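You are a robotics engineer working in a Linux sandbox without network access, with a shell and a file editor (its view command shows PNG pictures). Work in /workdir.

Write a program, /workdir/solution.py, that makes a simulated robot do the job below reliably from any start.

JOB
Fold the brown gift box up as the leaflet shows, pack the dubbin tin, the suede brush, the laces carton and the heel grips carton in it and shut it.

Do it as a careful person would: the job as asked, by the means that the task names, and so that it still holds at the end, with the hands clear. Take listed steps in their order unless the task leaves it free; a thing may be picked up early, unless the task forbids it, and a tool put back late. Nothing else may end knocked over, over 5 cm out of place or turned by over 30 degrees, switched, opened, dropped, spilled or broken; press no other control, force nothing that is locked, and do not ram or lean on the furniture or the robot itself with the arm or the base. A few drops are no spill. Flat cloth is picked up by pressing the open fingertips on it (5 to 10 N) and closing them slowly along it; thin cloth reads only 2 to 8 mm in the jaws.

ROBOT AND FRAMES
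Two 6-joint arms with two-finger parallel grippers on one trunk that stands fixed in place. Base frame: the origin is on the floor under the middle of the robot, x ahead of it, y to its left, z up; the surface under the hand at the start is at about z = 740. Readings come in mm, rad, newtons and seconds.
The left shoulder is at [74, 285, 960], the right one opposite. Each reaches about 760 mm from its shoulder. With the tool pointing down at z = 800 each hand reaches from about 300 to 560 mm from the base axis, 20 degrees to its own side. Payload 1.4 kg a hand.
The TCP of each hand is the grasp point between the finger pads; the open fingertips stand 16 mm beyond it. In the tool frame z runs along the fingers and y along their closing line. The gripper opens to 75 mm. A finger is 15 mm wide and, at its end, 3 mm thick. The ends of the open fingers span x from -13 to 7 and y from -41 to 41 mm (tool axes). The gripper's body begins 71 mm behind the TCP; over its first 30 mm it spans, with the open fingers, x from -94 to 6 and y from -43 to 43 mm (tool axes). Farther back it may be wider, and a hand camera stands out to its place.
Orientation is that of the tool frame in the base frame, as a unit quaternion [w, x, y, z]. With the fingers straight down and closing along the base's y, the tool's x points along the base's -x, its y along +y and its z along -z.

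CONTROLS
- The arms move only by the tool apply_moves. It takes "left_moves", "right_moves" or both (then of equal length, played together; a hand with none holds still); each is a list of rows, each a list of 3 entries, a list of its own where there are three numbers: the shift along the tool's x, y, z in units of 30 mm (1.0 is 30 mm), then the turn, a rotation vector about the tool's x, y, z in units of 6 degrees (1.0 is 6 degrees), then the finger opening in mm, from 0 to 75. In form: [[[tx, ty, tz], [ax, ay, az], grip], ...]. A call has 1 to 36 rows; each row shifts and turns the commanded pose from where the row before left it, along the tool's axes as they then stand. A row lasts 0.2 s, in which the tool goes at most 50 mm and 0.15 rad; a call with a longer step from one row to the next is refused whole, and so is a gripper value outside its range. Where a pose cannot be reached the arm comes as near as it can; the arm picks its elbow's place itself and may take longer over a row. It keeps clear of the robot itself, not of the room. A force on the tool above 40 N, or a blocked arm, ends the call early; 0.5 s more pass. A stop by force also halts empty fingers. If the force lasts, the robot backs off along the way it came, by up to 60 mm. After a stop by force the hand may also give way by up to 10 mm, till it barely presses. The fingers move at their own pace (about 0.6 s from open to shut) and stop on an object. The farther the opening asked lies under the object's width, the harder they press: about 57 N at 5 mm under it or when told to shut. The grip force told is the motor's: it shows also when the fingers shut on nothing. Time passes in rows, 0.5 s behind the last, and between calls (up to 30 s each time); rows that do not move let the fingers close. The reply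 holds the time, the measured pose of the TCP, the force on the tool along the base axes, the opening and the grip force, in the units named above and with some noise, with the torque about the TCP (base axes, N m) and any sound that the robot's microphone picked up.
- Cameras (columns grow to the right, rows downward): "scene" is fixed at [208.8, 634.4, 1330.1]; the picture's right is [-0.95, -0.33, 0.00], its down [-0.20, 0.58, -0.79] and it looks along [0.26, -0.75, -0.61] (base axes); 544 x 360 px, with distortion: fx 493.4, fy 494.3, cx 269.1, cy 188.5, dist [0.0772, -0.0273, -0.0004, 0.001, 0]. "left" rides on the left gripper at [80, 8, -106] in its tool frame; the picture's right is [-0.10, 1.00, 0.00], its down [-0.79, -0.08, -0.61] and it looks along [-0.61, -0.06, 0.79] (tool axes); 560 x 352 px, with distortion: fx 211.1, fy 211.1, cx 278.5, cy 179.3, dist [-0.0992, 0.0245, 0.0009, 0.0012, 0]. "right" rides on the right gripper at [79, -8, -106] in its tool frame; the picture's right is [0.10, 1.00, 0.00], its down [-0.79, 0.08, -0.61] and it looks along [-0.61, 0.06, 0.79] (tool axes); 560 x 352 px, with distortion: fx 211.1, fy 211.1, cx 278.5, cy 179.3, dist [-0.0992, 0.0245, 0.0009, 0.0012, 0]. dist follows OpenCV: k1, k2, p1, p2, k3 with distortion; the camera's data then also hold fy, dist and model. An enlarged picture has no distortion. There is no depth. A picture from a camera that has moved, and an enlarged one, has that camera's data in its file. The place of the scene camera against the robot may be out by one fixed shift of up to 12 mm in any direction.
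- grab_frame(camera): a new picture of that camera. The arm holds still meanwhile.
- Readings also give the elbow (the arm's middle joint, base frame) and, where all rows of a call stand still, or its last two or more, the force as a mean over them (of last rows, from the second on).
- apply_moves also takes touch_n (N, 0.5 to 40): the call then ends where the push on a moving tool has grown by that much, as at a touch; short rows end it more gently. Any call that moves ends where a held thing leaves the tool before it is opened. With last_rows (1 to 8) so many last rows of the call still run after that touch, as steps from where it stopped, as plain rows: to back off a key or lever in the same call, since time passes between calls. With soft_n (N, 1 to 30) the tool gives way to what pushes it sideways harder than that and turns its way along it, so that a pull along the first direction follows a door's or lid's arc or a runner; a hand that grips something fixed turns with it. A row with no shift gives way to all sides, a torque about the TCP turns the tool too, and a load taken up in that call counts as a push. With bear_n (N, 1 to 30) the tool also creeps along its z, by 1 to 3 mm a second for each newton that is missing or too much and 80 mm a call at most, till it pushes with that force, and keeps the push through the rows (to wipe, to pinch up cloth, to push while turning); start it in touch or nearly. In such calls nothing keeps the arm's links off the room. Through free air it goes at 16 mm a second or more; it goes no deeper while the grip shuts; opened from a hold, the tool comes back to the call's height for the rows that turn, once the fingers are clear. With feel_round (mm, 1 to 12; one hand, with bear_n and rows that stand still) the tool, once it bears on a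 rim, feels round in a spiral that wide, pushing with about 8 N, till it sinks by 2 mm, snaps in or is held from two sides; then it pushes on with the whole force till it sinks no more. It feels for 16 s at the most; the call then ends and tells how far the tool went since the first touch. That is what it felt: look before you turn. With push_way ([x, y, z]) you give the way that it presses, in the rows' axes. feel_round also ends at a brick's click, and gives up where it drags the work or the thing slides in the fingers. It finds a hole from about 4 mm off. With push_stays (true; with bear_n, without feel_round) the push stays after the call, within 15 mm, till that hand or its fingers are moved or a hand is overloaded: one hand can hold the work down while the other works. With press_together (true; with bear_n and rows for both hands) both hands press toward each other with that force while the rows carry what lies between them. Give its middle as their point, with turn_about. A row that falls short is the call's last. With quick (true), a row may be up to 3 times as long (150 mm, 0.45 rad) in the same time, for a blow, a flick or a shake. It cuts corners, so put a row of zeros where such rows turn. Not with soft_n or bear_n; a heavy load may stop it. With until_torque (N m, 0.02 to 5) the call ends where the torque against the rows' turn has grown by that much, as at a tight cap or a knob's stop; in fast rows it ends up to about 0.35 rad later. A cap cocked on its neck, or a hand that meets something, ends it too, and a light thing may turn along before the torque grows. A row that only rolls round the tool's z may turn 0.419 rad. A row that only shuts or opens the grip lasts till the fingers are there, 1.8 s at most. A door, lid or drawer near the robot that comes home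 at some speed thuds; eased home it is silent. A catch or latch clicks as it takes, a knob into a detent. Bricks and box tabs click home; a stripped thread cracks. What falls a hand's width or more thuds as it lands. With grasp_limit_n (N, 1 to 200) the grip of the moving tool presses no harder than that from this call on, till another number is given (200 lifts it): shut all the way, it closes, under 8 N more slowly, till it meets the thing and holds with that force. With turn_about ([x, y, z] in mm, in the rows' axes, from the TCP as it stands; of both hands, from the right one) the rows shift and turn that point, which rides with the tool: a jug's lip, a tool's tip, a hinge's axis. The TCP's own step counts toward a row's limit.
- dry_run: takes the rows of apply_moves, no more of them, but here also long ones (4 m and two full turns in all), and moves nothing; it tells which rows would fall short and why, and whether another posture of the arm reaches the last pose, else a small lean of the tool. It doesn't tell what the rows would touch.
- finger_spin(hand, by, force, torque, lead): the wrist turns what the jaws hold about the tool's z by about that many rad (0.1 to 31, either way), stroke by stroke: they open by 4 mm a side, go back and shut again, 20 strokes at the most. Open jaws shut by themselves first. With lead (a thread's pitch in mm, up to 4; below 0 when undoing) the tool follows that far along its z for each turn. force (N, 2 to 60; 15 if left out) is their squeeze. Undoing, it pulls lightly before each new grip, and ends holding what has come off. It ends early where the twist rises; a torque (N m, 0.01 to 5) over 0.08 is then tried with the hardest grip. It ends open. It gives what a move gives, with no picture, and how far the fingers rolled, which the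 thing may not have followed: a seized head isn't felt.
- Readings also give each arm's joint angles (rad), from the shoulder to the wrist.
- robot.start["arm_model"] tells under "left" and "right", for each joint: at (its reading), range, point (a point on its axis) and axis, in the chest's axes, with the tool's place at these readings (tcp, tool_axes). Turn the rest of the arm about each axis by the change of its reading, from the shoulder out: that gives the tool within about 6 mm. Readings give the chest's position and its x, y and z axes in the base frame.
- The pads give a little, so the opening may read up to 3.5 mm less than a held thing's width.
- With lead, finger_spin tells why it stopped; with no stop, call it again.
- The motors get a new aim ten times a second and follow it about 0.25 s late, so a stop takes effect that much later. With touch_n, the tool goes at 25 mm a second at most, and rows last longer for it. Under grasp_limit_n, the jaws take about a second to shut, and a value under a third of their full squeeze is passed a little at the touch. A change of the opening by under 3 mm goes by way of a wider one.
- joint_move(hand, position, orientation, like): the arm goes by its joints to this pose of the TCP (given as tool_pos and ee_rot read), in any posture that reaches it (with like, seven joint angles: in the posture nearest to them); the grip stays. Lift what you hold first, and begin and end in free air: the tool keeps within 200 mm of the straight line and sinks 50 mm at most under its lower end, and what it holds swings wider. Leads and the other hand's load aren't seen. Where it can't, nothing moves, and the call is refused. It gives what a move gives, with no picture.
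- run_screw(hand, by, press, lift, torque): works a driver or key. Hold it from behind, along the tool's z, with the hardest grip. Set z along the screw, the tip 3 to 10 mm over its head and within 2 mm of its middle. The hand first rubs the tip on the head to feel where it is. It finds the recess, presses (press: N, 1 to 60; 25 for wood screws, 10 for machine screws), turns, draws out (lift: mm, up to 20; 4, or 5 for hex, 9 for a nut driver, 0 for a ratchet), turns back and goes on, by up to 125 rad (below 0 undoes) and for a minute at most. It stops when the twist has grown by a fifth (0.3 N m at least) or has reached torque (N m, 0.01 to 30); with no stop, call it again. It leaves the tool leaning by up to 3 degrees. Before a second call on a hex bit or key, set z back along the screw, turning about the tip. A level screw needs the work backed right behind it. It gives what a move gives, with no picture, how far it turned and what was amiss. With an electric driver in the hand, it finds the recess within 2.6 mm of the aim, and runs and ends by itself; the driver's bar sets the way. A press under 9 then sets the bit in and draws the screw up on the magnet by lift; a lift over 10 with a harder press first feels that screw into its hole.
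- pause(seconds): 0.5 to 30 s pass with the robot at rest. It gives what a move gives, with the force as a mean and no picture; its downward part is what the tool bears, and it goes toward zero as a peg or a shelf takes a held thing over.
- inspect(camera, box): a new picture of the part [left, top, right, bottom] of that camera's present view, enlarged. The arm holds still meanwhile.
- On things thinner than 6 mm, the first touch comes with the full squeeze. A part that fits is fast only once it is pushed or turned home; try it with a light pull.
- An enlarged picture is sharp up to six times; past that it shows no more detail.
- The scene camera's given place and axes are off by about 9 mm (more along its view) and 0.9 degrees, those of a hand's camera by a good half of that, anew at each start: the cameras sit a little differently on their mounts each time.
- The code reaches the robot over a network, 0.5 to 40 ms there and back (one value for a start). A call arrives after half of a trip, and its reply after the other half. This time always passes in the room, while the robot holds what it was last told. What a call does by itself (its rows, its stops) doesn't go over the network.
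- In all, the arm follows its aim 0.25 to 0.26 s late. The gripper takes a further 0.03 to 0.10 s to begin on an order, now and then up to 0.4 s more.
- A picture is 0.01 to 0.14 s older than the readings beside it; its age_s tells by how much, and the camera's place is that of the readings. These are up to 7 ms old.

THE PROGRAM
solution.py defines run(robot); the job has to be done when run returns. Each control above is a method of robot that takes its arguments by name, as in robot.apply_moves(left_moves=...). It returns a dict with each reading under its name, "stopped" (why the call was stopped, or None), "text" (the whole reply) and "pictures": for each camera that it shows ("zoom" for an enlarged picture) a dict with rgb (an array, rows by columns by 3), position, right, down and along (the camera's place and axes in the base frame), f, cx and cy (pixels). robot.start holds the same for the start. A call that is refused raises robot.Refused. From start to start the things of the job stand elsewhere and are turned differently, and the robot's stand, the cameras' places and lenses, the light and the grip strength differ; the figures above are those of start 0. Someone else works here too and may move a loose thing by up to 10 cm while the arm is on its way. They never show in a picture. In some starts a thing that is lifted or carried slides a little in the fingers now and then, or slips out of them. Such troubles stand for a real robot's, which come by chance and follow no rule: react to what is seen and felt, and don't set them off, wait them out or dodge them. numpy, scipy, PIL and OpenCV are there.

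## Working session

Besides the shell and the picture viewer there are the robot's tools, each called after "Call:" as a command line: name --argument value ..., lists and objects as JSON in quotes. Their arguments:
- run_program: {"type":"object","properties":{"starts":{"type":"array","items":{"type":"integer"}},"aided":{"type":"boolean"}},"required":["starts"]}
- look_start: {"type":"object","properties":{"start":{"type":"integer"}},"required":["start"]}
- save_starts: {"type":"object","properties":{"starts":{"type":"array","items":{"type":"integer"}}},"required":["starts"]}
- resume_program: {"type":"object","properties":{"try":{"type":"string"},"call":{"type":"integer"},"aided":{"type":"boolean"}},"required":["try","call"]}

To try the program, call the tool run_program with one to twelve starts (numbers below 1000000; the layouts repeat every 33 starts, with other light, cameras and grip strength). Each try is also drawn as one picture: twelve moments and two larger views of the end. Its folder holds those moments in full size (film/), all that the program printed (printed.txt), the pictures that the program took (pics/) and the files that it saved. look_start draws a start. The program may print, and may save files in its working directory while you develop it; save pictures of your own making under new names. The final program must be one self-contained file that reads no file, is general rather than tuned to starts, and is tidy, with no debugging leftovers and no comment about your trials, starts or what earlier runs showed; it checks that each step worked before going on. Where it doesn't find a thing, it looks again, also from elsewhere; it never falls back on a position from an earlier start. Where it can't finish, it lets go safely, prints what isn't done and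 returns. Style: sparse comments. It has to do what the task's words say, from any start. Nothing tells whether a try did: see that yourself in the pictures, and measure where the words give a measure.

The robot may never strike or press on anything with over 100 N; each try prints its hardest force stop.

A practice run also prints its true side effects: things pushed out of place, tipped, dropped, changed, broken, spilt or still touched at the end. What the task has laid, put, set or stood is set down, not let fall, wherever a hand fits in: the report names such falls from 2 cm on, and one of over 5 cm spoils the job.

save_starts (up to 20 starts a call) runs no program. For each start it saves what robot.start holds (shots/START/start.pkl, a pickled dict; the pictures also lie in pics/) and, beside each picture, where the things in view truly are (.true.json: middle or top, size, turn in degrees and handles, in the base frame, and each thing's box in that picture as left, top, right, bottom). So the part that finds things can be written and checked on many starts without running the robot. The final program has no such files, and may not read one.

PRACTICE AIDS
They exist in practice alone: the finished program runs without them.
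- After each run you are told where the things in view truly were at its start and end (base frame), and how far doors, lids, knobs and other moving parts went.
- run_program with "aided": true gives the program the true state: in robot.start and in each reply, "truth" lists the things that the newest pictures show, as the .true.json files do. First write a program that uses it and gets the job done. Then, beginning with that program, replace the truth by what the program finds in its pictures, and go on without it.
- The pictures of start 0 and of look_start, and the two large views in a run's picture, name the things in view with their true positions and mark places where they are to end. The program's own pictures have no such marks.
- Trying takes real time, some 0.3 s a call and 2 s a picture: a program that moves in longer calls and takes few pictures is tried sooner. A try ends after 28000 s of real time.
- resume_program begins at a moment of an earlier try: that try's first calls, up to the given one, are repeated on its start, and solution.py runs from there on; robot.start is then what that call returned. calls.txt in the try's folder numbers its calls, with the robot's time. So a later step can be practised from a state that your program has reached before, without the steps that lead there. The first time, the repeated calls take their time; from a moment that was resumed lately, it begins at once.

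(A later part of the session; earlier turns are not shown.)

View /workdir/tmp/all0.png

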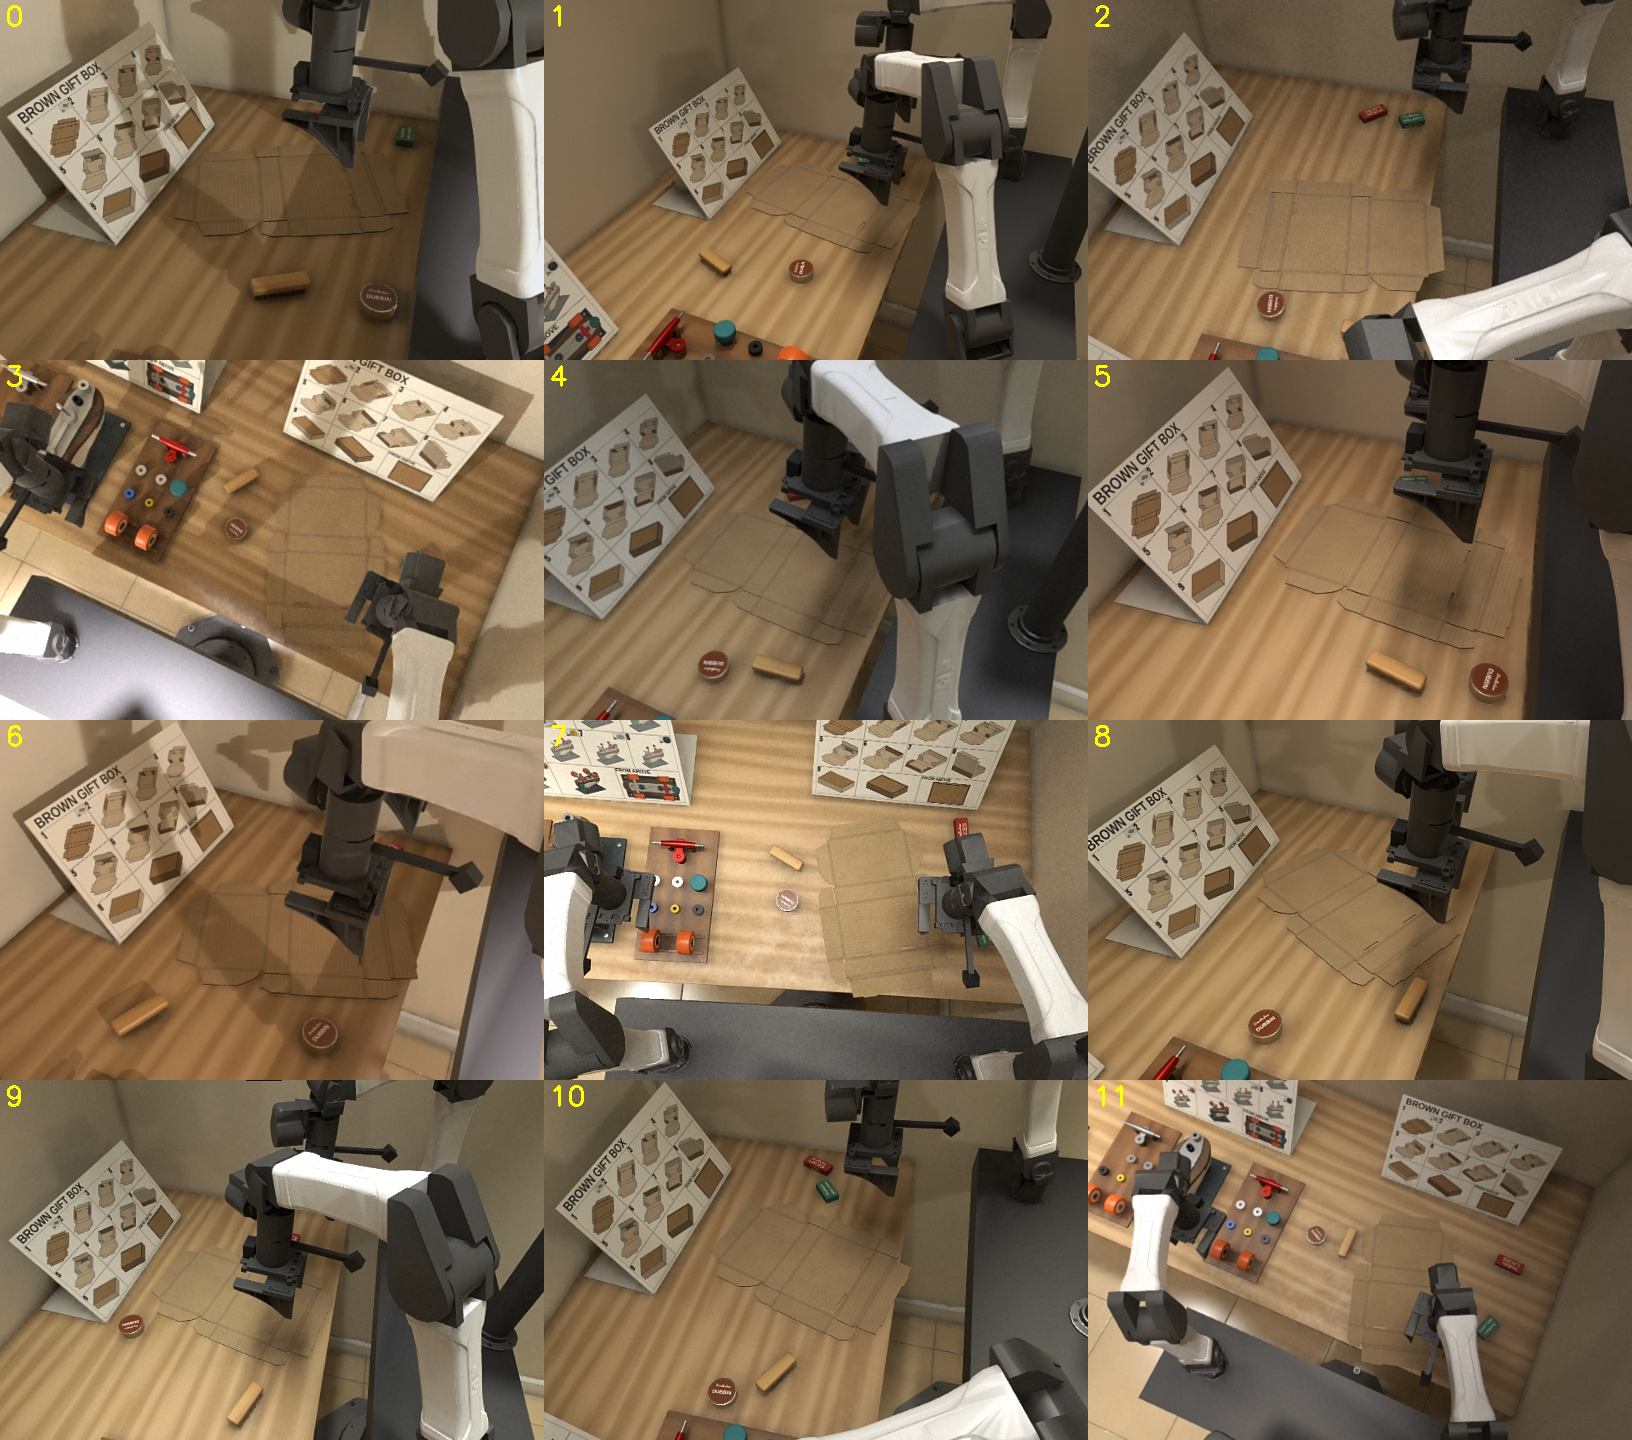

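View /workdir/tmp/all1.png

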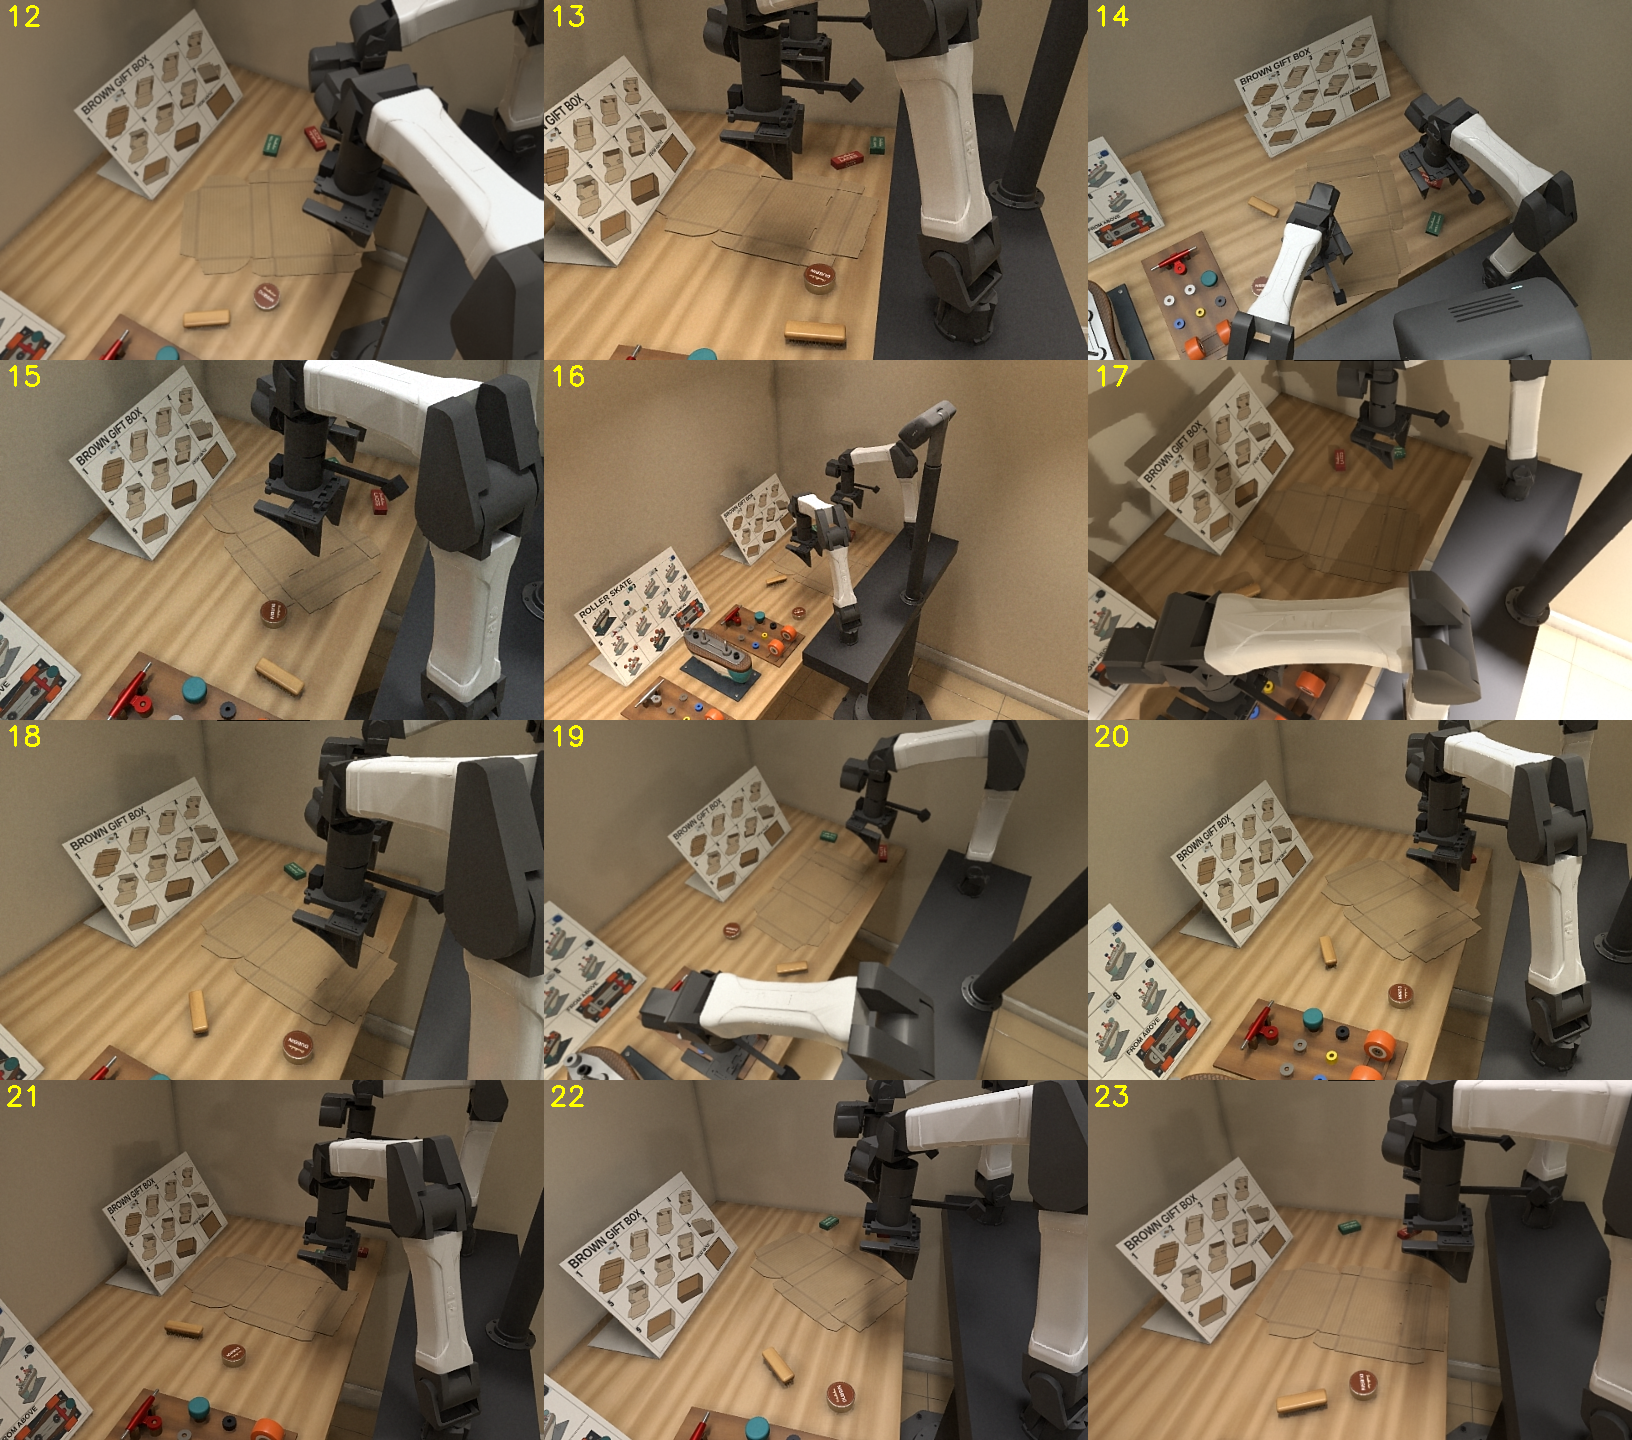

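View /workdir/tmp/all2.png

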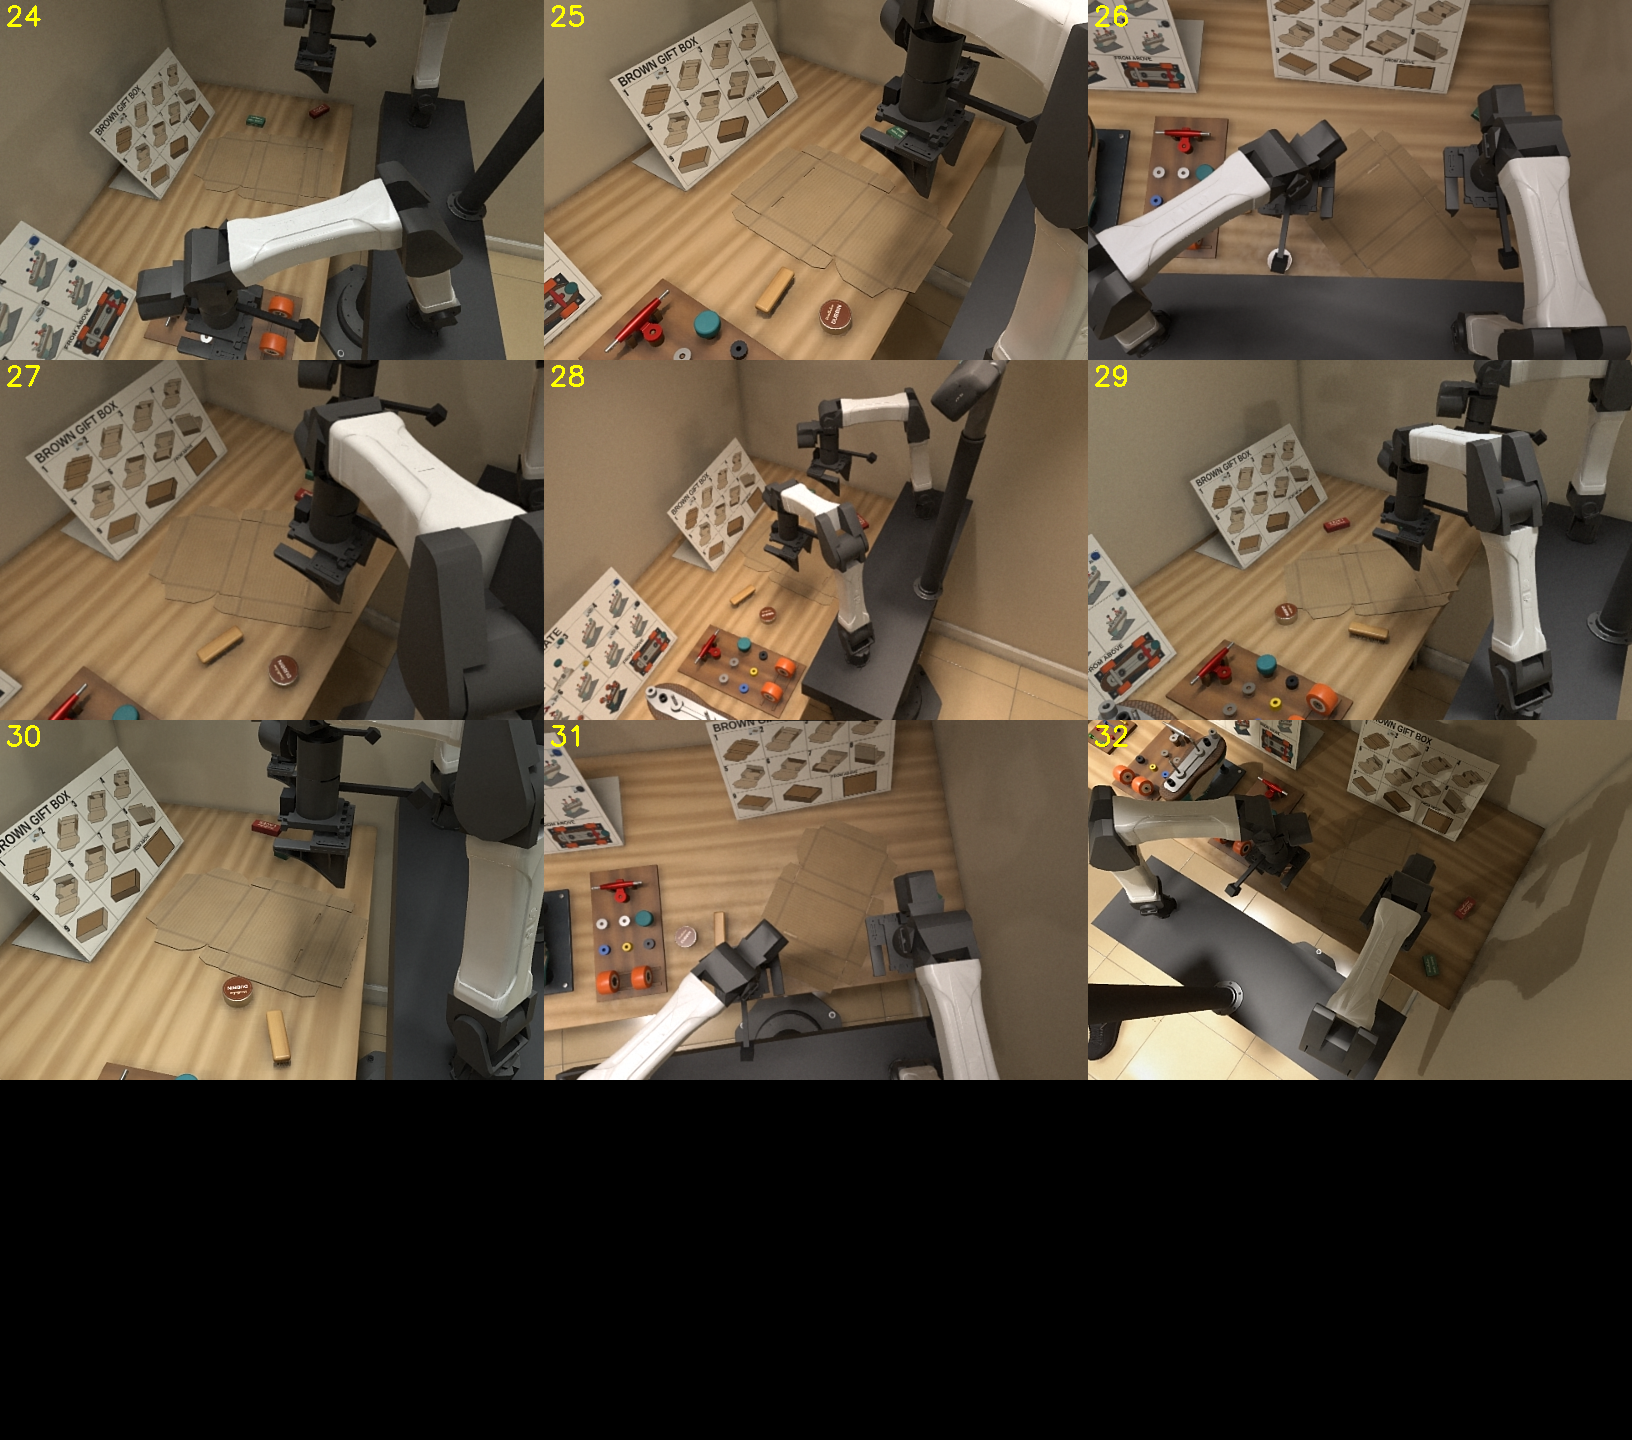

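```bash
cd /workdir; cat > solution.py <<'EOF'
import numpy as np
from PIL import Image
def run(robot):
    for i,b in enumerate([[0,0,220,270],[0,90,120,200],[60,40,180,150],[100,10,220,120],[30,160,150,270],[90,90,220,210],[170,130,450,300]]):
        r=robot.inspect(camera='scene',box=b)
        z=r['pictures']['zoom']
        print(z['rgb'].shape,{k:v for k,v in z.items() if k!='rgb'})
    print(r['text'])
    print(robot.start.get('truth'))
    print([m for m in dir(robot) if not m.startswith('_')])
EOF
```

```text
(no output)
```

Call:
run_program --starts '[5]' --aided true

```text
start 5: the program ran to its end; ended at 0 s after 7 calls; force stops 0; side effects: none; picture: runs/003_start5/film.png
truly, at the start (base frame, mm): brown gift box middle [339.0, -106.0, 741.0], turned -96.0 degrees; dubbin tin middle [208.0, 100.0, 751.0], turned 80.0 degrees; brown gift box inside top [341.0, -106.0, 743.0], turned -96.0 degrees; suede brush middle [339.0, 124.0, 753.0], turned -13.0 degrees; laces carton middle [310.0, -318.0, 749.0], turned -164.0 degrees; heel grips carton middle [412.0, -336.0, 749.0], turned 19.0 degrees; brown gift box right side middle [326.0, -229.0, 741.0], turned to 0.0 degrees (shut 90.0, open 0.0); brown gift box right front ear middle [235.0, -219.0, 741.0], turned to -0.0 degrees (shut 90.0, open 0.0); brown gift box right back ear middle [414.0, -238.0, 741.0], turned to 0.0 degrees (shut 90.0, open 0.0); brown gift box left front ear middle [262.0, 26.0, 741.0], turned to -0.0 degrees (shut 90.0, open 0.0); brown gift box left side middle [352.0, 16.0, 741.0], turned to 0.0 degrees (shut 90.0, open 0.0); brown gift box front wall middle [250.0, -97.0, 741.0], turned to -0.0 degrees (shut 90.0, open 0.0); brown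 gift box wall top middle [225.0, -94.0, 741.0], turned to -0.0 degrees (shut 90.0, open 0.0); brown gift box back wall middle [428.0, -116.0, 741.0], turned to -0.0 degrees (shut 90.0, open 0.0); brown gift box inner wall middle [201.0, -91.0, 741.0], turned to 0.0 degrees (shut 90.0, open 0.0); brown gift box right lid wing middle [502.0, -238.0, 741.0], turned to 0.0 degrees (shut 90.0, open 0.0)
truly, at the end (base frame, mm): brown gift box middle [339.0, -106.0, 741.0], turned -96.0 degrees; dubbin tin middle [208.0, 100.0, 751.0], turned 80.0 degrees; brown gift box inside top [341.0, -106.0, 743.0], turned -96.0 degrees; suede brush middle [339.0, 124.0, 753.0], turned -13.0 degrees; laces carton middle [310.0, -318.0, 749.0], turned -164.0 degrees; heel grips carton middle [412.0, -336.0, 749.0], turned 19.0 degrees; brown gift box right side middle [326.0, -229.0, 741.0], turned to 0.0 degrees (shut 90.0, open 0.0); brown gift box right front ear middle [235.0, -219.0, 741.0], turned to -0.0 degrees (shut 90.0, open 0.0); brown gift box right back ear middle [414.0, -238.0, 741.0], turned to 0.0 degrees (shut 90.0, open 0.0); brown gift box left front ear middle [262.0, 26.0, 741.0], turned to -0.0 degrees (shut 90.0, open 0.0); brown gift box left side middle [352.0, 16.0, 741.0], turned to 0.0 degrees (shut 90.0, open 0.0); brown gift box front wall middle [250.0, -97.0, 741.0], turned to -0.0 degrees (shut 90.0, open 0.0); brown gift box wall top middle [225.0, -94.0, 741.0], turned to -0.0 degrees (shut 90.0, open 0.0); brown gift box back wall middle [428.0, -116.0, 741.0], turned to -0.0 degrees (shut 90.0, open 0.0); brown gift box inner wall middle [201.0, -91.0, 741.0], turned to 0.0 degrees (shut 90.0, open 0.0); brown gift box right lid wing middle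 [502.0, -238.0, 741.0], turned to 0.0 degrees (shut 90.0, open 0.0)
truly, parts that move: brown gift box right side turns from 90 (shut) to 0 (open) degrees: 0 at the start, 0 to 0 on the way, 0 at the end; brown gift box right front ear turns from 90 (shut) to 0 (open) degrees: -0 at the start, -0 to -0 on the way, -0 at the end; brown gift box right back ear turns from 90 (shut) to 0 (open) degrees: 0 at the start, 0 to 0 on the way, 0 at the end; brown gift box left front ear turns from 90 (shut) to 0 (open) degrees: -0 at the start, -0 to -0 on the way, -0 at the end; brown gift box left side turns from 90 (shut) to 0 (open) degrees: 0 at the start, 0 to 0 on the way, 0 at the end; brown gift box front wall turns from 90 (shut) to 0 (open) degrees: -0 at the start, -0 to -0 on the way, -0 at the end; brown gift box wall top turns from 90 (shut) to 0 (open) degrees: -0 at the start, -0 to -0 on the way, -0 at the end; brown gift box back wall turns from 90 (shut) to 0 (open) degrees: -0 at the start, -0 to -0 on the way, -0 at the end
39.0, 124.0, 753.0], 'size': [90.0, 28.0, 26.0], 'yaw': -13.0, 'tilt': 0, 'foot_top_z': [740.0, 766.0]}, {'name': 'laces carton', 'centre': [310.0, -318.0, 749.0], 'size': [75.0, 30.0, 18.0], 'yaw': -164.0, 'tilt': 0, 'foot_top_z': [740.0, 758.0]}, {'name': 'heel grips carton', 'centre': [412.0, -336.0, 749.0], 'size': [62.0, 36.0, 18.0], 'yaw': 19.0, 'tilt': 0, 'foot_top_z': [740.0, 758.0]}, {'name': 'brown gift box right side', 'centre': [326.0, -229.0, 741.0], 'moves': 'turns', 'axis': [-0.99, 0.11, 0.0], 'pivot': [328.0, -207.0, 741.0], 'now': 0.0, 'shut_open': [90.0, 0.0]}, {'name': 'brown gift box right front ear', 'centre': [235.0, -219.0, 741.0], 'handles': [[214.0, -212.0, 741.0]], 'moves': 'turns', 'axis': [0.11, 0.99, 0.0],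 'pivot': [262.0, -222.0, 741.0], 'now': -0.0, 'shut_open': [90.0, 0.0]}, {'name': 'brown gift box right back ear', 'centre': [414.0, -238.0, 741.0], 'handles': [[432.0, -236.0, 741.0]], 'moves': 'turns', 'axis': [-0.11, -0.99, 0.0], 'pivot': [389.0, -236.0, 741.0], 'now': 0.0, 'shut_open': [90.0, 0.0]}, {'name': 'brown gift box left front ear', 'centre': [262.0, 26.0, 741.0], 'handles': [[240.0, 19.0, 741.0]], 'moves': 'turns', 'axis': [0.11, 0.99, 0.0], 'pivot': [289.0, 24.0, 741.0], 'now': -0.0, 'shut_open': [90.0, 0.0]}, {'name': 'brown gift box left side', 'centre': [352.0, 16.0, 741.0], 'moves': 'turns', 'axis': [0.99, -0.11, 0.0], 'pivot': [350.0, -5.0, 741.0], 'now': 0.0, 'shut_open': [90.0, 0.0]}, {'name': 'brown gift box front wall', 'centre': [250.0, -97.0, 741.0], 'moves': 'turns', 'axis': [0.11, 0.99, 0.0], 'pivot': [272.0, -99.0, 741.0], 'now': -0.0, 'shut_open': [90.0, 0.0]}, {'name': 'brown gift box wall top', 'centre': [225.0, -94.0, 741.0], 'moves': 'turns', 'axis': [0.11, 0.99, 0.0], 'pivot': [229.0, -94.0, 741.0], 'now': -0.0, 'shut_open': [90.0, 0.0]}, {'name': 'brown gift box back wall', 'centre': [428.0, -116.0, 741.0], 'moves': 'turns', 'axis': [-0.11, -0.99, 0.0], 'pivot': [406.0, -114.0, 741.0], 'now': -0.0, 'shut_open': [90.0, 0.0]}, {'name': 'brown gift box inner wall', 'centre': [201.0, -91.0, 741.0], 'handles': [[188.0, -90.0, 741.0]], 'moves': 'turns', 'axis': [0.11, 0.99, 0.0], 'pivot': [222.0, -94.0, 741.0], 'now': 0.0, 'shut_open': [90.0, 0.0]}, {'name': 'brown gift box right lid wing', 'centre': [502.0, -238.0, 741.0], 'handles': [[510.0, -250.0, 741.0]], 'moves': 'turns', 'axis': [-0.99, 0.11, 0.0], 'pivot': [501.0, -222.0, 741.0], 'now': 0.0, 'shut_open': [90.0, 0.0]}]
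['Refused', 'start']
```

```bash
cd /workdir; ls -R runs/003_start5; head -c 2500 runs/003_start5/printed.txt; cat runs/003_start5/calls.txt
```

```text
runs/003_start5:
calls.txt
film
film.png
pics
printed.txt
solution.py

runs/003_start5/film:
00_0s.png
01_0s.png
02_0s.png
03_0s.png
04_0s.png
05_0s.png
06_0s.png
07_0s.png
08_0s.png
09_0s.png
10_0s.png
11_0s.png

runs/003_start5/pics:
000_left.json
000_left.png
000_right.json
000_right.png
000_scene.json
000_scene.png
001_zoom.json
001_zoom.png
002_zoom.json
002_zoom.png
003_zoom.json
003_zoom.png
004_zoom.json
004_zoom.png
005_zoom.json
005_zoom.png
006_zoom.json
006_zoom.png
007_zoom.json
007_zoom.png
(358, 544, 3) {'position': array([ 268.2,  528.1, 1392.1]), 'right': array([-0.9596, -0.2814,  0.    ]), 'down': array([-0.1972,  0.6724, -0.7134]), 'along': array([ 0.2008, -0.6846, -0.7007]), 'f': 661.9, 'cx': 380.2, 'cy': 249.5, 'age_s': 0.124}
(358, 544, 3) {'position': array([ 268.2,  528.1, 1392.1]), 'right': array([-0.9596, -0.2814,  0.    ]), 'down': array([-0.1972,  0.6724, -0.7134]), 'along': array([ 0.2008, -0.6846, -0.7007]), 'f': 1625.2, 'cx': 933.7, 'cy': 320.7, 'age_s': 0.111}
(358, 544, 3) {'position': array([ 268.2,  528.1, 1392.1]), 'right': array([-0.9596, -0.2814,  0.    ]), 'down': array([-0.1972,  0.6724, -0.7134]), 'along': array([ 0.2008, -0.6846, -0.7007]), 'f': 1622.7, 'cx': 757.1, 'cy': 483.1, 'age_s': 0.097}
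(358, 544, 3) {'position': array([ 268.2,  528.1, 1392.1]), 'right': array([-0.9596, -0.2814,  0.    ]), 'down': array([-0.1972,  0.6724, -0.7134]), 'along': array([ 0.2008, -0.6846, -0.7007]), 'f': 1627.7, 'cx': 628.6, 'cy': 581.7, 'age_s': 0.117}
(358, 544, 3) {'position': array([ 268.2,  528.1, 1392.1]), 'right': array([-0.9596, -0.2814,  0.    ]), 'down': array([-0.1972,  0.6724, -0.7134]), 'along': array([ 0.2008, -0.6846, -0.7007]), 'f': 1619.0, 'cx': 852.9, 'cy': 92.9, 'age_s': 0.114}
(358, 544, 3) {'position': array([ 268.2,  528.1, 1392.1]), 'right': array([-0.9596, -0.2814,  0.    ]), 'down': array([-0.1972,  0.6724, -0.7134]), 'along': array([ 0.2008, -0.6846, -0.7007]), 'f': 1481.0, 'cx': 611.9, 'cy': 294.0, 'age_s': 0.124}
(358, 544, 3) {'position': array([ 268.2,  528.1, 1392.1]), 'right': array([-0.9596, -0.2814,  0.    ]), 'down': array([-0.1972,  0.6724, -0.7134]), 'along': array([ 0.2008, -0.6846, -0.7007]), 'f': 966.2, 'cx': 193.5, 'cy': 127.7, 'age_s': 0.121}
1.96 times; it has an f, cx and cy of its own
[{'name': 'brown gift box', 'centre': [339.0, -106.0, 741.0], 'size': [203.0, 135.0, 3.0], 'yaw': -96.0, 'tilt': 0, 'foot_top_z': [740.0, 743.0]}, {'name': 'dubbin tin', 'centre': [208.0, 100.0, 751.0], 'size': [54.0, 54.0, 22.0], 'yaw': 80.0, 'tilt': 0, 'foot_top_z': [740.0, 762.0]}, {'name': 'brown gift box inside', 'top': [341.0, -106.0, 743.0], 'size': [176.0, 98.0], 'yaw': -96.0}, {'name': 'suede brush', 'centre': [339.0, 124.0, 753.0], 'size': [90.0, 28.0, 26.0], 'yaw': -13.0, 'tilt': 0, 'foot_top_z': [740.0, 766.0]}, {'name': 'laces carton', 'centre': [310.0, -318.0, 749.0], 'size': [75.0, 30.0, 18.0], 'yaw': -164.0, 'tilt': 0, 'foot_top_z': [740.0, 758.0]}, {'name': 'heel grips carton', 'centre': 1 0.0 s inspect
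2 0.1 s inspect
3 0.1 s inspect
4 0.1 s inspect
5 0.1 s inspect
6 0.1 s inspect
7 0.2 s inspect
```

```bash
cd /workdir; cat > montage.py <<'EOF'
import sys, numpy as np, cv2
from PIL import Image
out=sys.argv[1]; ncol=int(sys.argv[2]); sc=float(sys.argv[3]); fs=sys.argv[4:]
ims=[np.array(Image.open(f).convert('RGB')) for f in fs]
ims=[cv2.resize(i,None,fx=sc,fy=sc,interpolation=cv2.INTER_CUBIC if sc>1 else cv2.INTER_AREA) for i in ims]
h=max(i.shape[0] for i in ims); w=max(i.shape[1] for i in ims)
nr=(len(ims)+ncol-1)//ncol
M=np.zeros((nr*h,ncol*w,3),np.uint8)
for k,i in enumerate(ims):
    i=i.copy(); cv2.putText(i,fs[k].split('/')[-1][:-4],(3,14),0,0.5,(255,255,0),1)
    M[k//ncol*h:k//ncol*h+i.shape[0],k%ncol*w:k%ncol*w+i.shape[1]]=i
Image.fromarray(M).save(out)
EOF
python3 montage.py tmp/m.png 2 1.5 runs/003_start5/pics/00[2-7]_zoom.png
```

```text
(no output)
```

View /workdir/tmp/m.png

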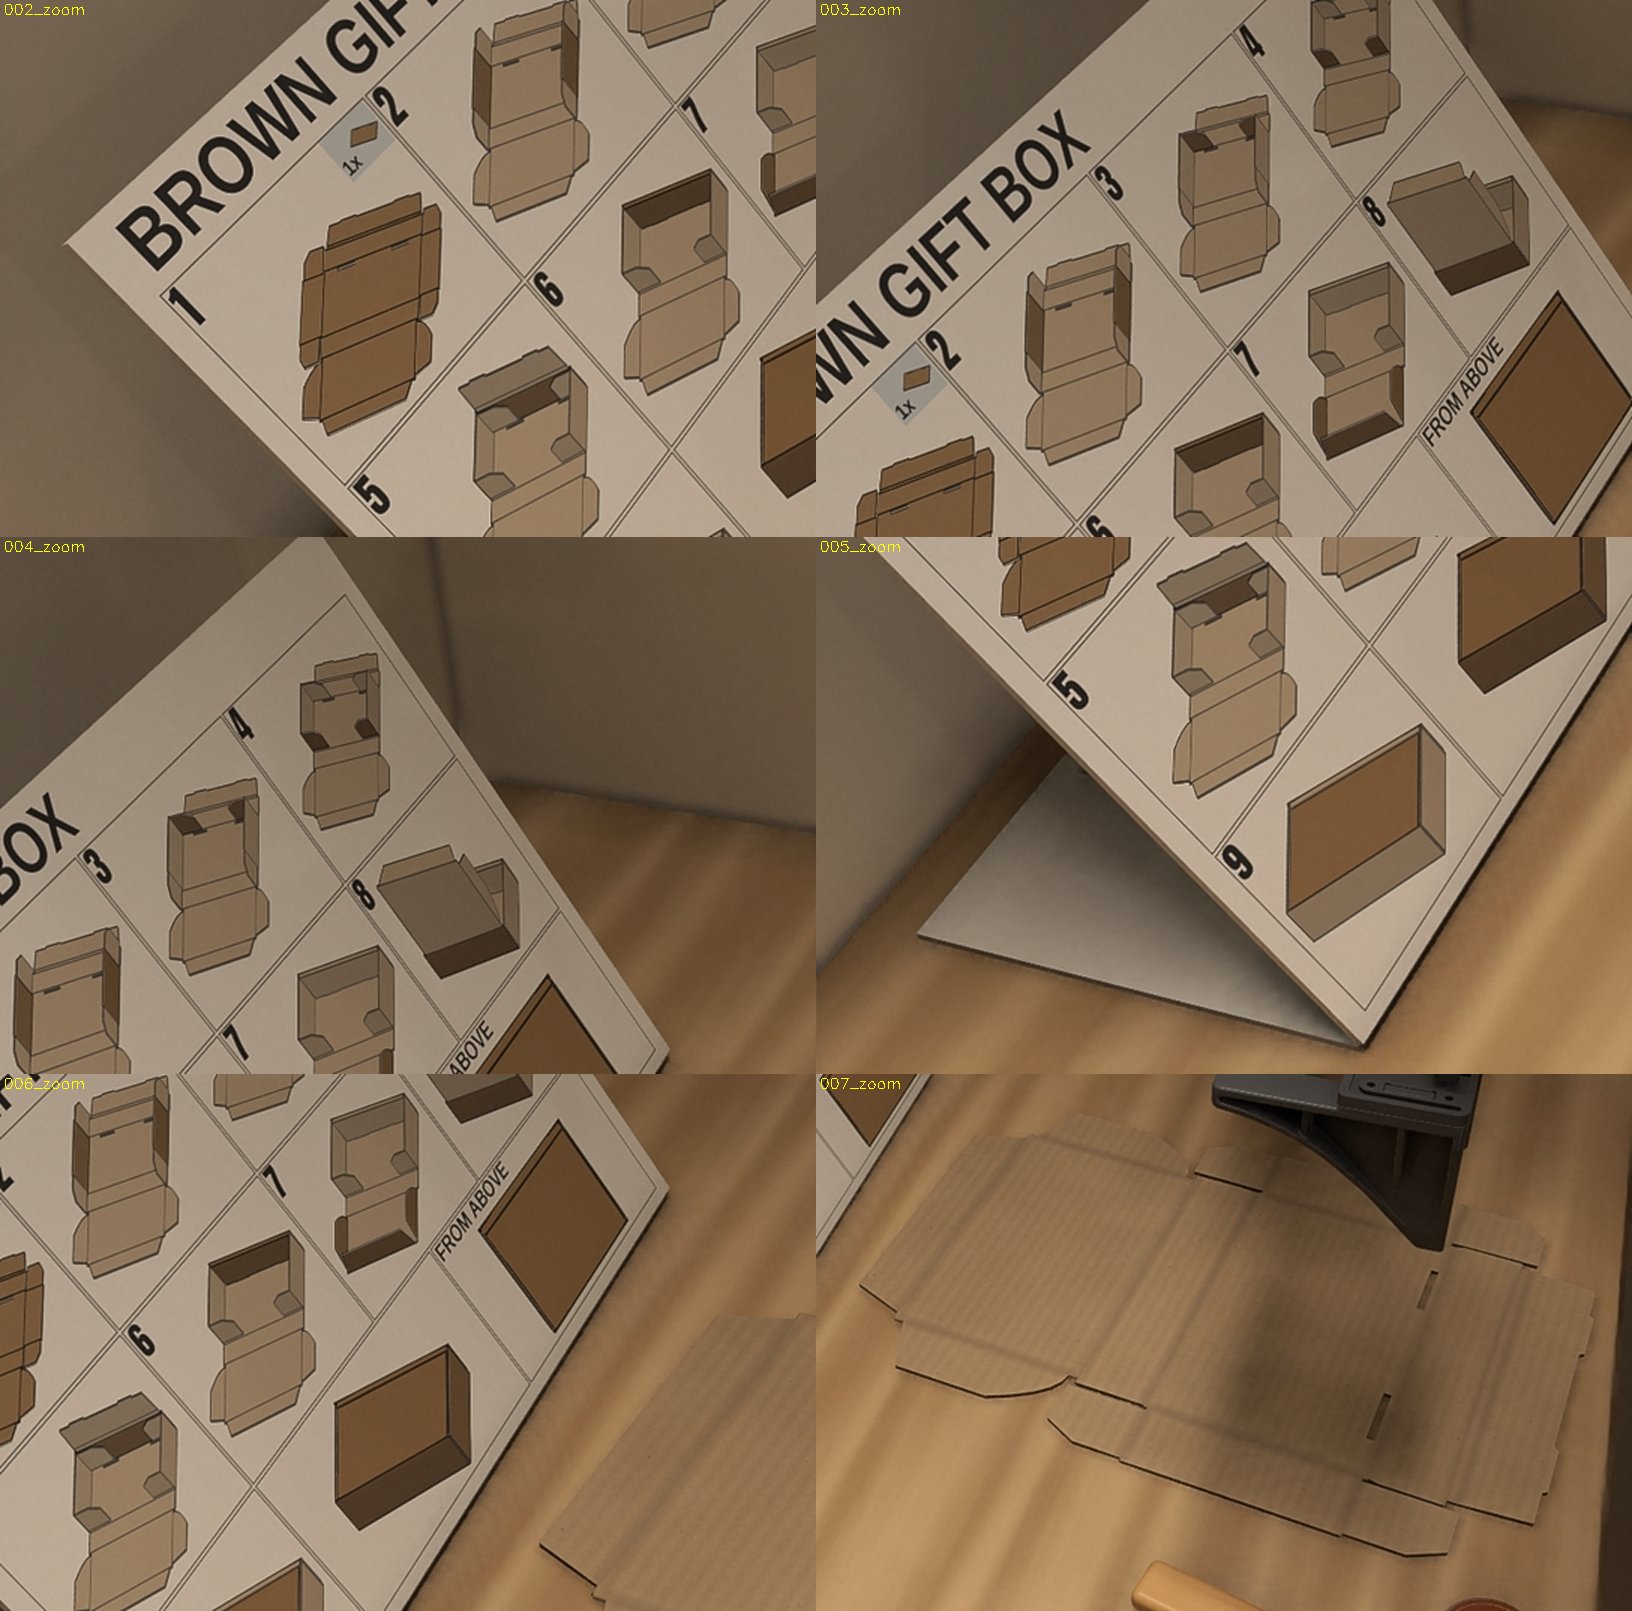

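```bash
cd /workdir; cat > solution.py <<'EOF'
import numpy as np, pickle
from PIL import Image
from scipy.spatial.transform import Rotation as Ro
def quat(q): return Ro.from_quat([q[1],q[2],q[3],q[0]]).as_matrix()
def run(robot):
    s=robot.start
    R=quat(s['right_ee_rot'])
    d=R.T@np.array([-30,-100,60.])/30/10
    r=robot.apply_moves(right_moves=[[list(d),[0,0,0],75]]*10)
    print(r['text'], list(r.keys()), list(r['pictures'].keys()))
    out=[]
    for y in (90,150,210):
        for x in (260,330):
            r=robot.inspect(camera='scene',box=[x,y,x+100,y+70])
            out.append(r['pictures']['zoom'])
    for b in ([265,0,365,66],[340,0,440,66],[380,0,480,66],[265,30,365,96],[360,30,460,96]):
        r=robot.inspect(camera='scene',box=b)
        out.append(r['pictures']['zoom'])
    r=robot.grab_frame(camera='scene')
    print(r['text'])
    for t in r['truth']: print(t)
    pickle.dump(out,open('zooms.pkl','wb'))
EOF
```

```text
(no output)
```

Call:
run_program --starts '[7]' --aided true

```text
start 7: the program ran to its end; ended at 3 s after 13 calls; force stops 0; side effects: none; picture: runs/004_start7/film.png
truly, at the start (base frame, mm): brown gift box middle [362.0, -134.0, 741.0], turned -78.0 degrees; dubbin tin middle [409.0, 100.0, 751.0], turned 60.0 degrees; brown gift box inside top [364.0, -133.0, 743.0], turned -78.0 degrees; suede brush middle [515.0, 109.0, 753.0], turned 62.0 degrees; laces carton middle [606.0, -323.0, 749.0], turned 5.0 degrees; heel grips carton middle [359.0, -376.0, 749.0], turned -166.0 degrees; skate wheel middle [292.0, 407.0, 776.0], turned 0.0 degrees; skate wheel middle [292.0, 327.0, 776.0], turned 0.0 degrees; blue barrel cushion middle [373.0, 422.0, 754.0], turned -90.0 degrees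; yellow cone cushion middle [373.0, 367.0, 754.0], turned -90.0 degrees; brown gift box right front ear middle [298.0, -273.0, 741.0], turned to -0.0 degrees (shut 90.0, open 0.0); brown gift box right side middle [387.0, -254.0, 741.0], turned to 0.0 degrees (shut 90.0, open 0.0); thumb nut middle [373.0, 312.0, 756.0], turned -90.0 degrees; brown gift box front wall middle [275.0, -152.0, 741.0], turned to -0.0 degrees (shut 90.0, open 0.0); brown gift box wall top middle [250.0, -157.0, 741.0], turned to -0.0 degrees (shut 90.0, open 0.0); cushion washer middle [438.0, 422.0, 760.0], turned -90.0 degrees
truly, at the end (base frame, mm): brown gift box middle [362.0, -134.0, 741.0], turned -78.0 degrees; dubbin tin middle [409.0, 100.0, 751.0], turned 60.0 degrees; brown gift box inside top [364.0, -133.0, 743.0], turned -78.0 degrees; suede brush middle [515.0, 109.0, 753.0], turned 62.0 degrees; laces carton middle [606.0, -323.0, 749.0], turned 5.0 degrees; heel grips carton middle [359.0, -376.0, 749.0], turned -166.0 degrees; skate wheel middle [292.0, 407.0, 776.0], turned 0.0 degrees; skate wheel middle [292.0, 327.0, 776.0], turned 0.0 degrees; blue barrel cushion middle [373.0, 422.0, 754.0], turned -90.0 degrees; yellow cone cushion middle [373.0, 367.0, 754.0], turned -90.0 degrees; thumb nut middle [373.0, 312.0, 756.0], turned -90.0 degrees; cushion washer middle [438.0, 422.0, 760.0], turned -90.0 degrees; cushion washer middle [438.0, 367.0, 760.0], turned -90.0 degrees; parts board middle [413.0, 367.0, 759.0], turned -90.0 degrees; toe stop middle [435.0, 312.0, 769.0], turned -90.0 degrees; brown gift box right front ear middle [298.0, -273.0, 741.0], turned to -0.0 degrees (shut 90.0, open 0.0)
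truly, parts that move: brown gift box right front ear turns from 90 (shut) to 0 (open) degrees: -0 at the start, -0 to -0 on the way, -0 at the end; brown gift box right side turns from 90 (shut) to 0 (open) degrees: 0 at the start, 0 to 0 on the way, 0 at the end; brown gift box front wall turns from 90 (shut) to 0 (open) degrees: -0 at the start, -0 to -0 on the way, -0 at the end; brown gift box wall top turns from 90 (shut) to 0 (open) degrees: -0 at the start, -0 to -0 on the way, -0 at the end
per_width', 'right_grip_force', 'right_joint angles', 'right_elbow', "right joints allow a turn about the tool's z of", 'chest position', 'chest axes', 'truth', 'pictures'] []
taken
{'name': 'brown gift box', 'centre': [362.0, -134.0, 741.0], 'size': [203.0, 135.0, 3.0], 'yaw': -78.0, 'tilt': 0, 'foot_top_z': [740.0, 743.0]}
{'name': 'dubbin tin', 'centre': [409.0, 100.0, 751.0], 'size': [54.0, 54.0, 22.0], 'yaw': 60.0, 'tilt': 0, 'foot_top_z': [740.0, 762.0]}
{'name': 'brown gift box inside', 'top': [364.0, -133.0, 743.0], 'size': [176.0, 98.0], 'yaw': -78.0}
{'name': 'suede brush', 'centre': [515.0, 109.0, 753.0], 'size': [90.0, 28.0, 26.0], 'yaw': 62.0, 'tilt': 0, 'foot_top_z': [740.0, 766.0]}
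{'name': 'laces carton', 'centre': [606.0, -323.0, 749.0], 'size': [75.0, 30.0, 18.0], 'yaw': 5.0, 'tilt': 0, 'foot_top_z': [740.0, 758.0]}
{'name': 'heel grips carton', 'centre': [359.0, -376.0, 749.0], 'size': [62.0, 36.0, 18.0], 'yaw': -166.0, 'tilt': 0, 'foot_top_z': [740.0, 758.0]}
{'name': 'skate wheel', 'centre': [292.0, 407.0, 776.0], 'size': [56.0, 55.0, 30.0], 'yaw': 0.0, 'tilt': 90, 'foot_top_z': [747.0, 805.0]}
{'name': 'skate wheel', 'centre': [292.0, 327.0, 776.0], 'size': [56.0, 55.0, 30.0], 'yaw': 0.0, 'tilt': 90, 'foot_top_z': [747.0, 805.0]}
{'name': 'blue barrel cushion', 'centre': [373.0, 422.0, 754.0], 'size': [24.0, 23.0, 12.0], 'yaw': -90.0, 'tilt': 0, 'foot_top_z': [748.0, 760.0]}
{'name': 'yellow cone cushion', 'centre': [373.0, 367.0, 754.0], 'size': [24.0, 23.0, 12.0], 'yaw': -90.0, 'tilt': 0, 'foot_top_z': [748.0, 760.0]}
{'name': 'thumb nut', 'centre': [373.0, 312.0, 756.0], 'size': [27.0, 26.0, 16.0], 'yaw': -90.0, 'tilt': 0, 'foot_top_z': [748.0, 764.0]}
{'name': 'cushion washer', 'centre': [438.0, 422.0, 760.0], 'size': [26.0, 24.0, 4.0], 'yaw': -90.0, 'tilt': 0, 'foot_top_z': [758.0, 762.0]}
{'name': 'cushion washer', 'centre': [438.0, 367.0, 760.0], 'size': [26.0, 24.0, 4.0], 'yaw': -90.0, 'tilt': 0, 'foot_top_z': [758.0, 762.0]}
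{'name': 'parts board', 'centre': [413.0, 367.0, 759.0], 'size': [170.0, 330.0, 38.0], 'yaw': -90.0, 'tilt': 0, 'foot_top_z': [740.0, 778.0]}
{'name': 'toe stop', 'centre': [435.0, 312.0, 769.0], 'size': [40.0, 40.0, 34.0], 'yaw': -90.0, 'tilt': 0, 'foot_top_z': [752.0, 786.0]}
{'name': 'brown gift box right front ear', 'centre': [298.0, -273.0, 741.0], 'handles': [[277.0, -273.0, 741.0]], 'moves': 'turns', 'axis': [-0.2, 0.98, 0.0], 'pivot': [325.0, -268.0, 741.0], 'now': -0.0, 'shut_open': [90.0, 0.0]}
```

```bash
cd /workdir; head -c 1500 runs/004_start7/printed.txt; ls runs/004_start7; cat > tmp/rect.py <<'EOF'
import pickle, numpy as np, cv2
from PIL import Image
Z=pickle.load(open('runs/004_start7/zooms.pkl','rb'))
def proj(p,P):
    d=P-p['position']; z=d@p['along']
    return (d@p['right'])/z*p['f']+p['cx'],(d@p['down'])/z*p['f']+p['cy']
a=np.radians(12.0); ex=np.array([np.cos(a),np.sin(a),0]); ey=np.array([-np.sin(a),np.cos(a),0])
S=3
v,u=np.mgrid[0:520*S,0:360*S]
X=310-v/S; Y=180-u/S
P=np.array([362,-134,743.])+X[...,None]*ex+Y[...,None]*ey
out=np.zeros(X.shape+(3,),np.uint8)
for p in Z[:6]:
    x,y=proj(p,P)
    w=cv2.remap(p['rgb'],x.astype('f4'),y.astype('f4'),cv2.INTER_CUBIC)
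    m=(x>3)&(y>3)&(x<540)&(y<354)
    out[m]=w[m]
Image.fromarray(out).save('tmp/rect.png')
EOF
python3 tmp/rect.py;  python3 montage.py tmp/m.png 2 1.5 runs/004_start7/pics/0{08,09,10,11,12}_zoom.png runs/004_start7/pics/013_scene.png
```

```text
clock: 2.5
left_tool_pos: [300.5, 398.6, 946.7]
left_ee_rot: [-0.008, -0.004, 1.0, 0.003]
left_ft_force: [0.6, -0.6, -1.0]
left_ft_torque: [-0.01, -0.02, 0.02]
left_gripper_width: 75.0
left_grip_force: 0.1
left_joint angles: [-0.328, 0.131, 0.0, 1.82, 1.203, 1.581, -0.321]
left_elbow: [112.0, 318.1, 1222.1]
right_tool_pos: [297.1, -318.2, 1001.2]
right_ee_rot: [-0.009, 0.003, 1.0, 0.003]
right_ft_force: [1.1, 1.5, -4.1]
right_ft_torque: [0.01, -0.09, -0.09]
right_gripper_width: 75.0
right_grip_force: 0.1
right_joint angles: [-0.068, 0.052, 0.0, 1.689, 1.415, 1.567, -0.061]
right_elbow: [94.0, -302.0, 1223.9]
right joints allow a turn about the tool's z of: [2.269, -2.094]
chest position: [0.0, 0.1, 960.1]
chest axes: [[1.0, 0.0, 0.0], [0.0, 1.0, 0.0], [0.0, 0.0, 1.0]] ['stopped', 'text', 'clock', 'left_tool_pos', 'left_ee_rot', 'left_ft_force', 'left_ft_torque', 'left_gripper_width', 'left_grip_force', 'left_joint angles', 'left_elbow', 'right_tool_pos', 'right_ee_rot', 'right_ft_force', 'right_ft_torque', 'right_gripper_width', 'right_grip_force', 'right_joint angles', 'right_elbow', "right joints allow a turn about the tool's z of", 'chest position', 'chest axes', 'truth', 'pictures'] []
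taken
{'name': 'brown gift box', 'centre': [362.0, -134.0, 741.0], 'size': [203.0, 135.0, 3.0], 'yaw': -78.0, 'tilt': 0, 'foot_top_z': [740.0, 743.0]}
{'name': 'dubbin tin', 'centre': [409.0, 100.0, 751.0], 'size': [54.0, 54.0, 22.0], 'yaw': 60.0, 'tilt': 0, 'foot_top_z': [740.0, 762.0]}
{'calls.txt
film
film.png
pics
printed.txt
solution.py
zooms.pkl
```

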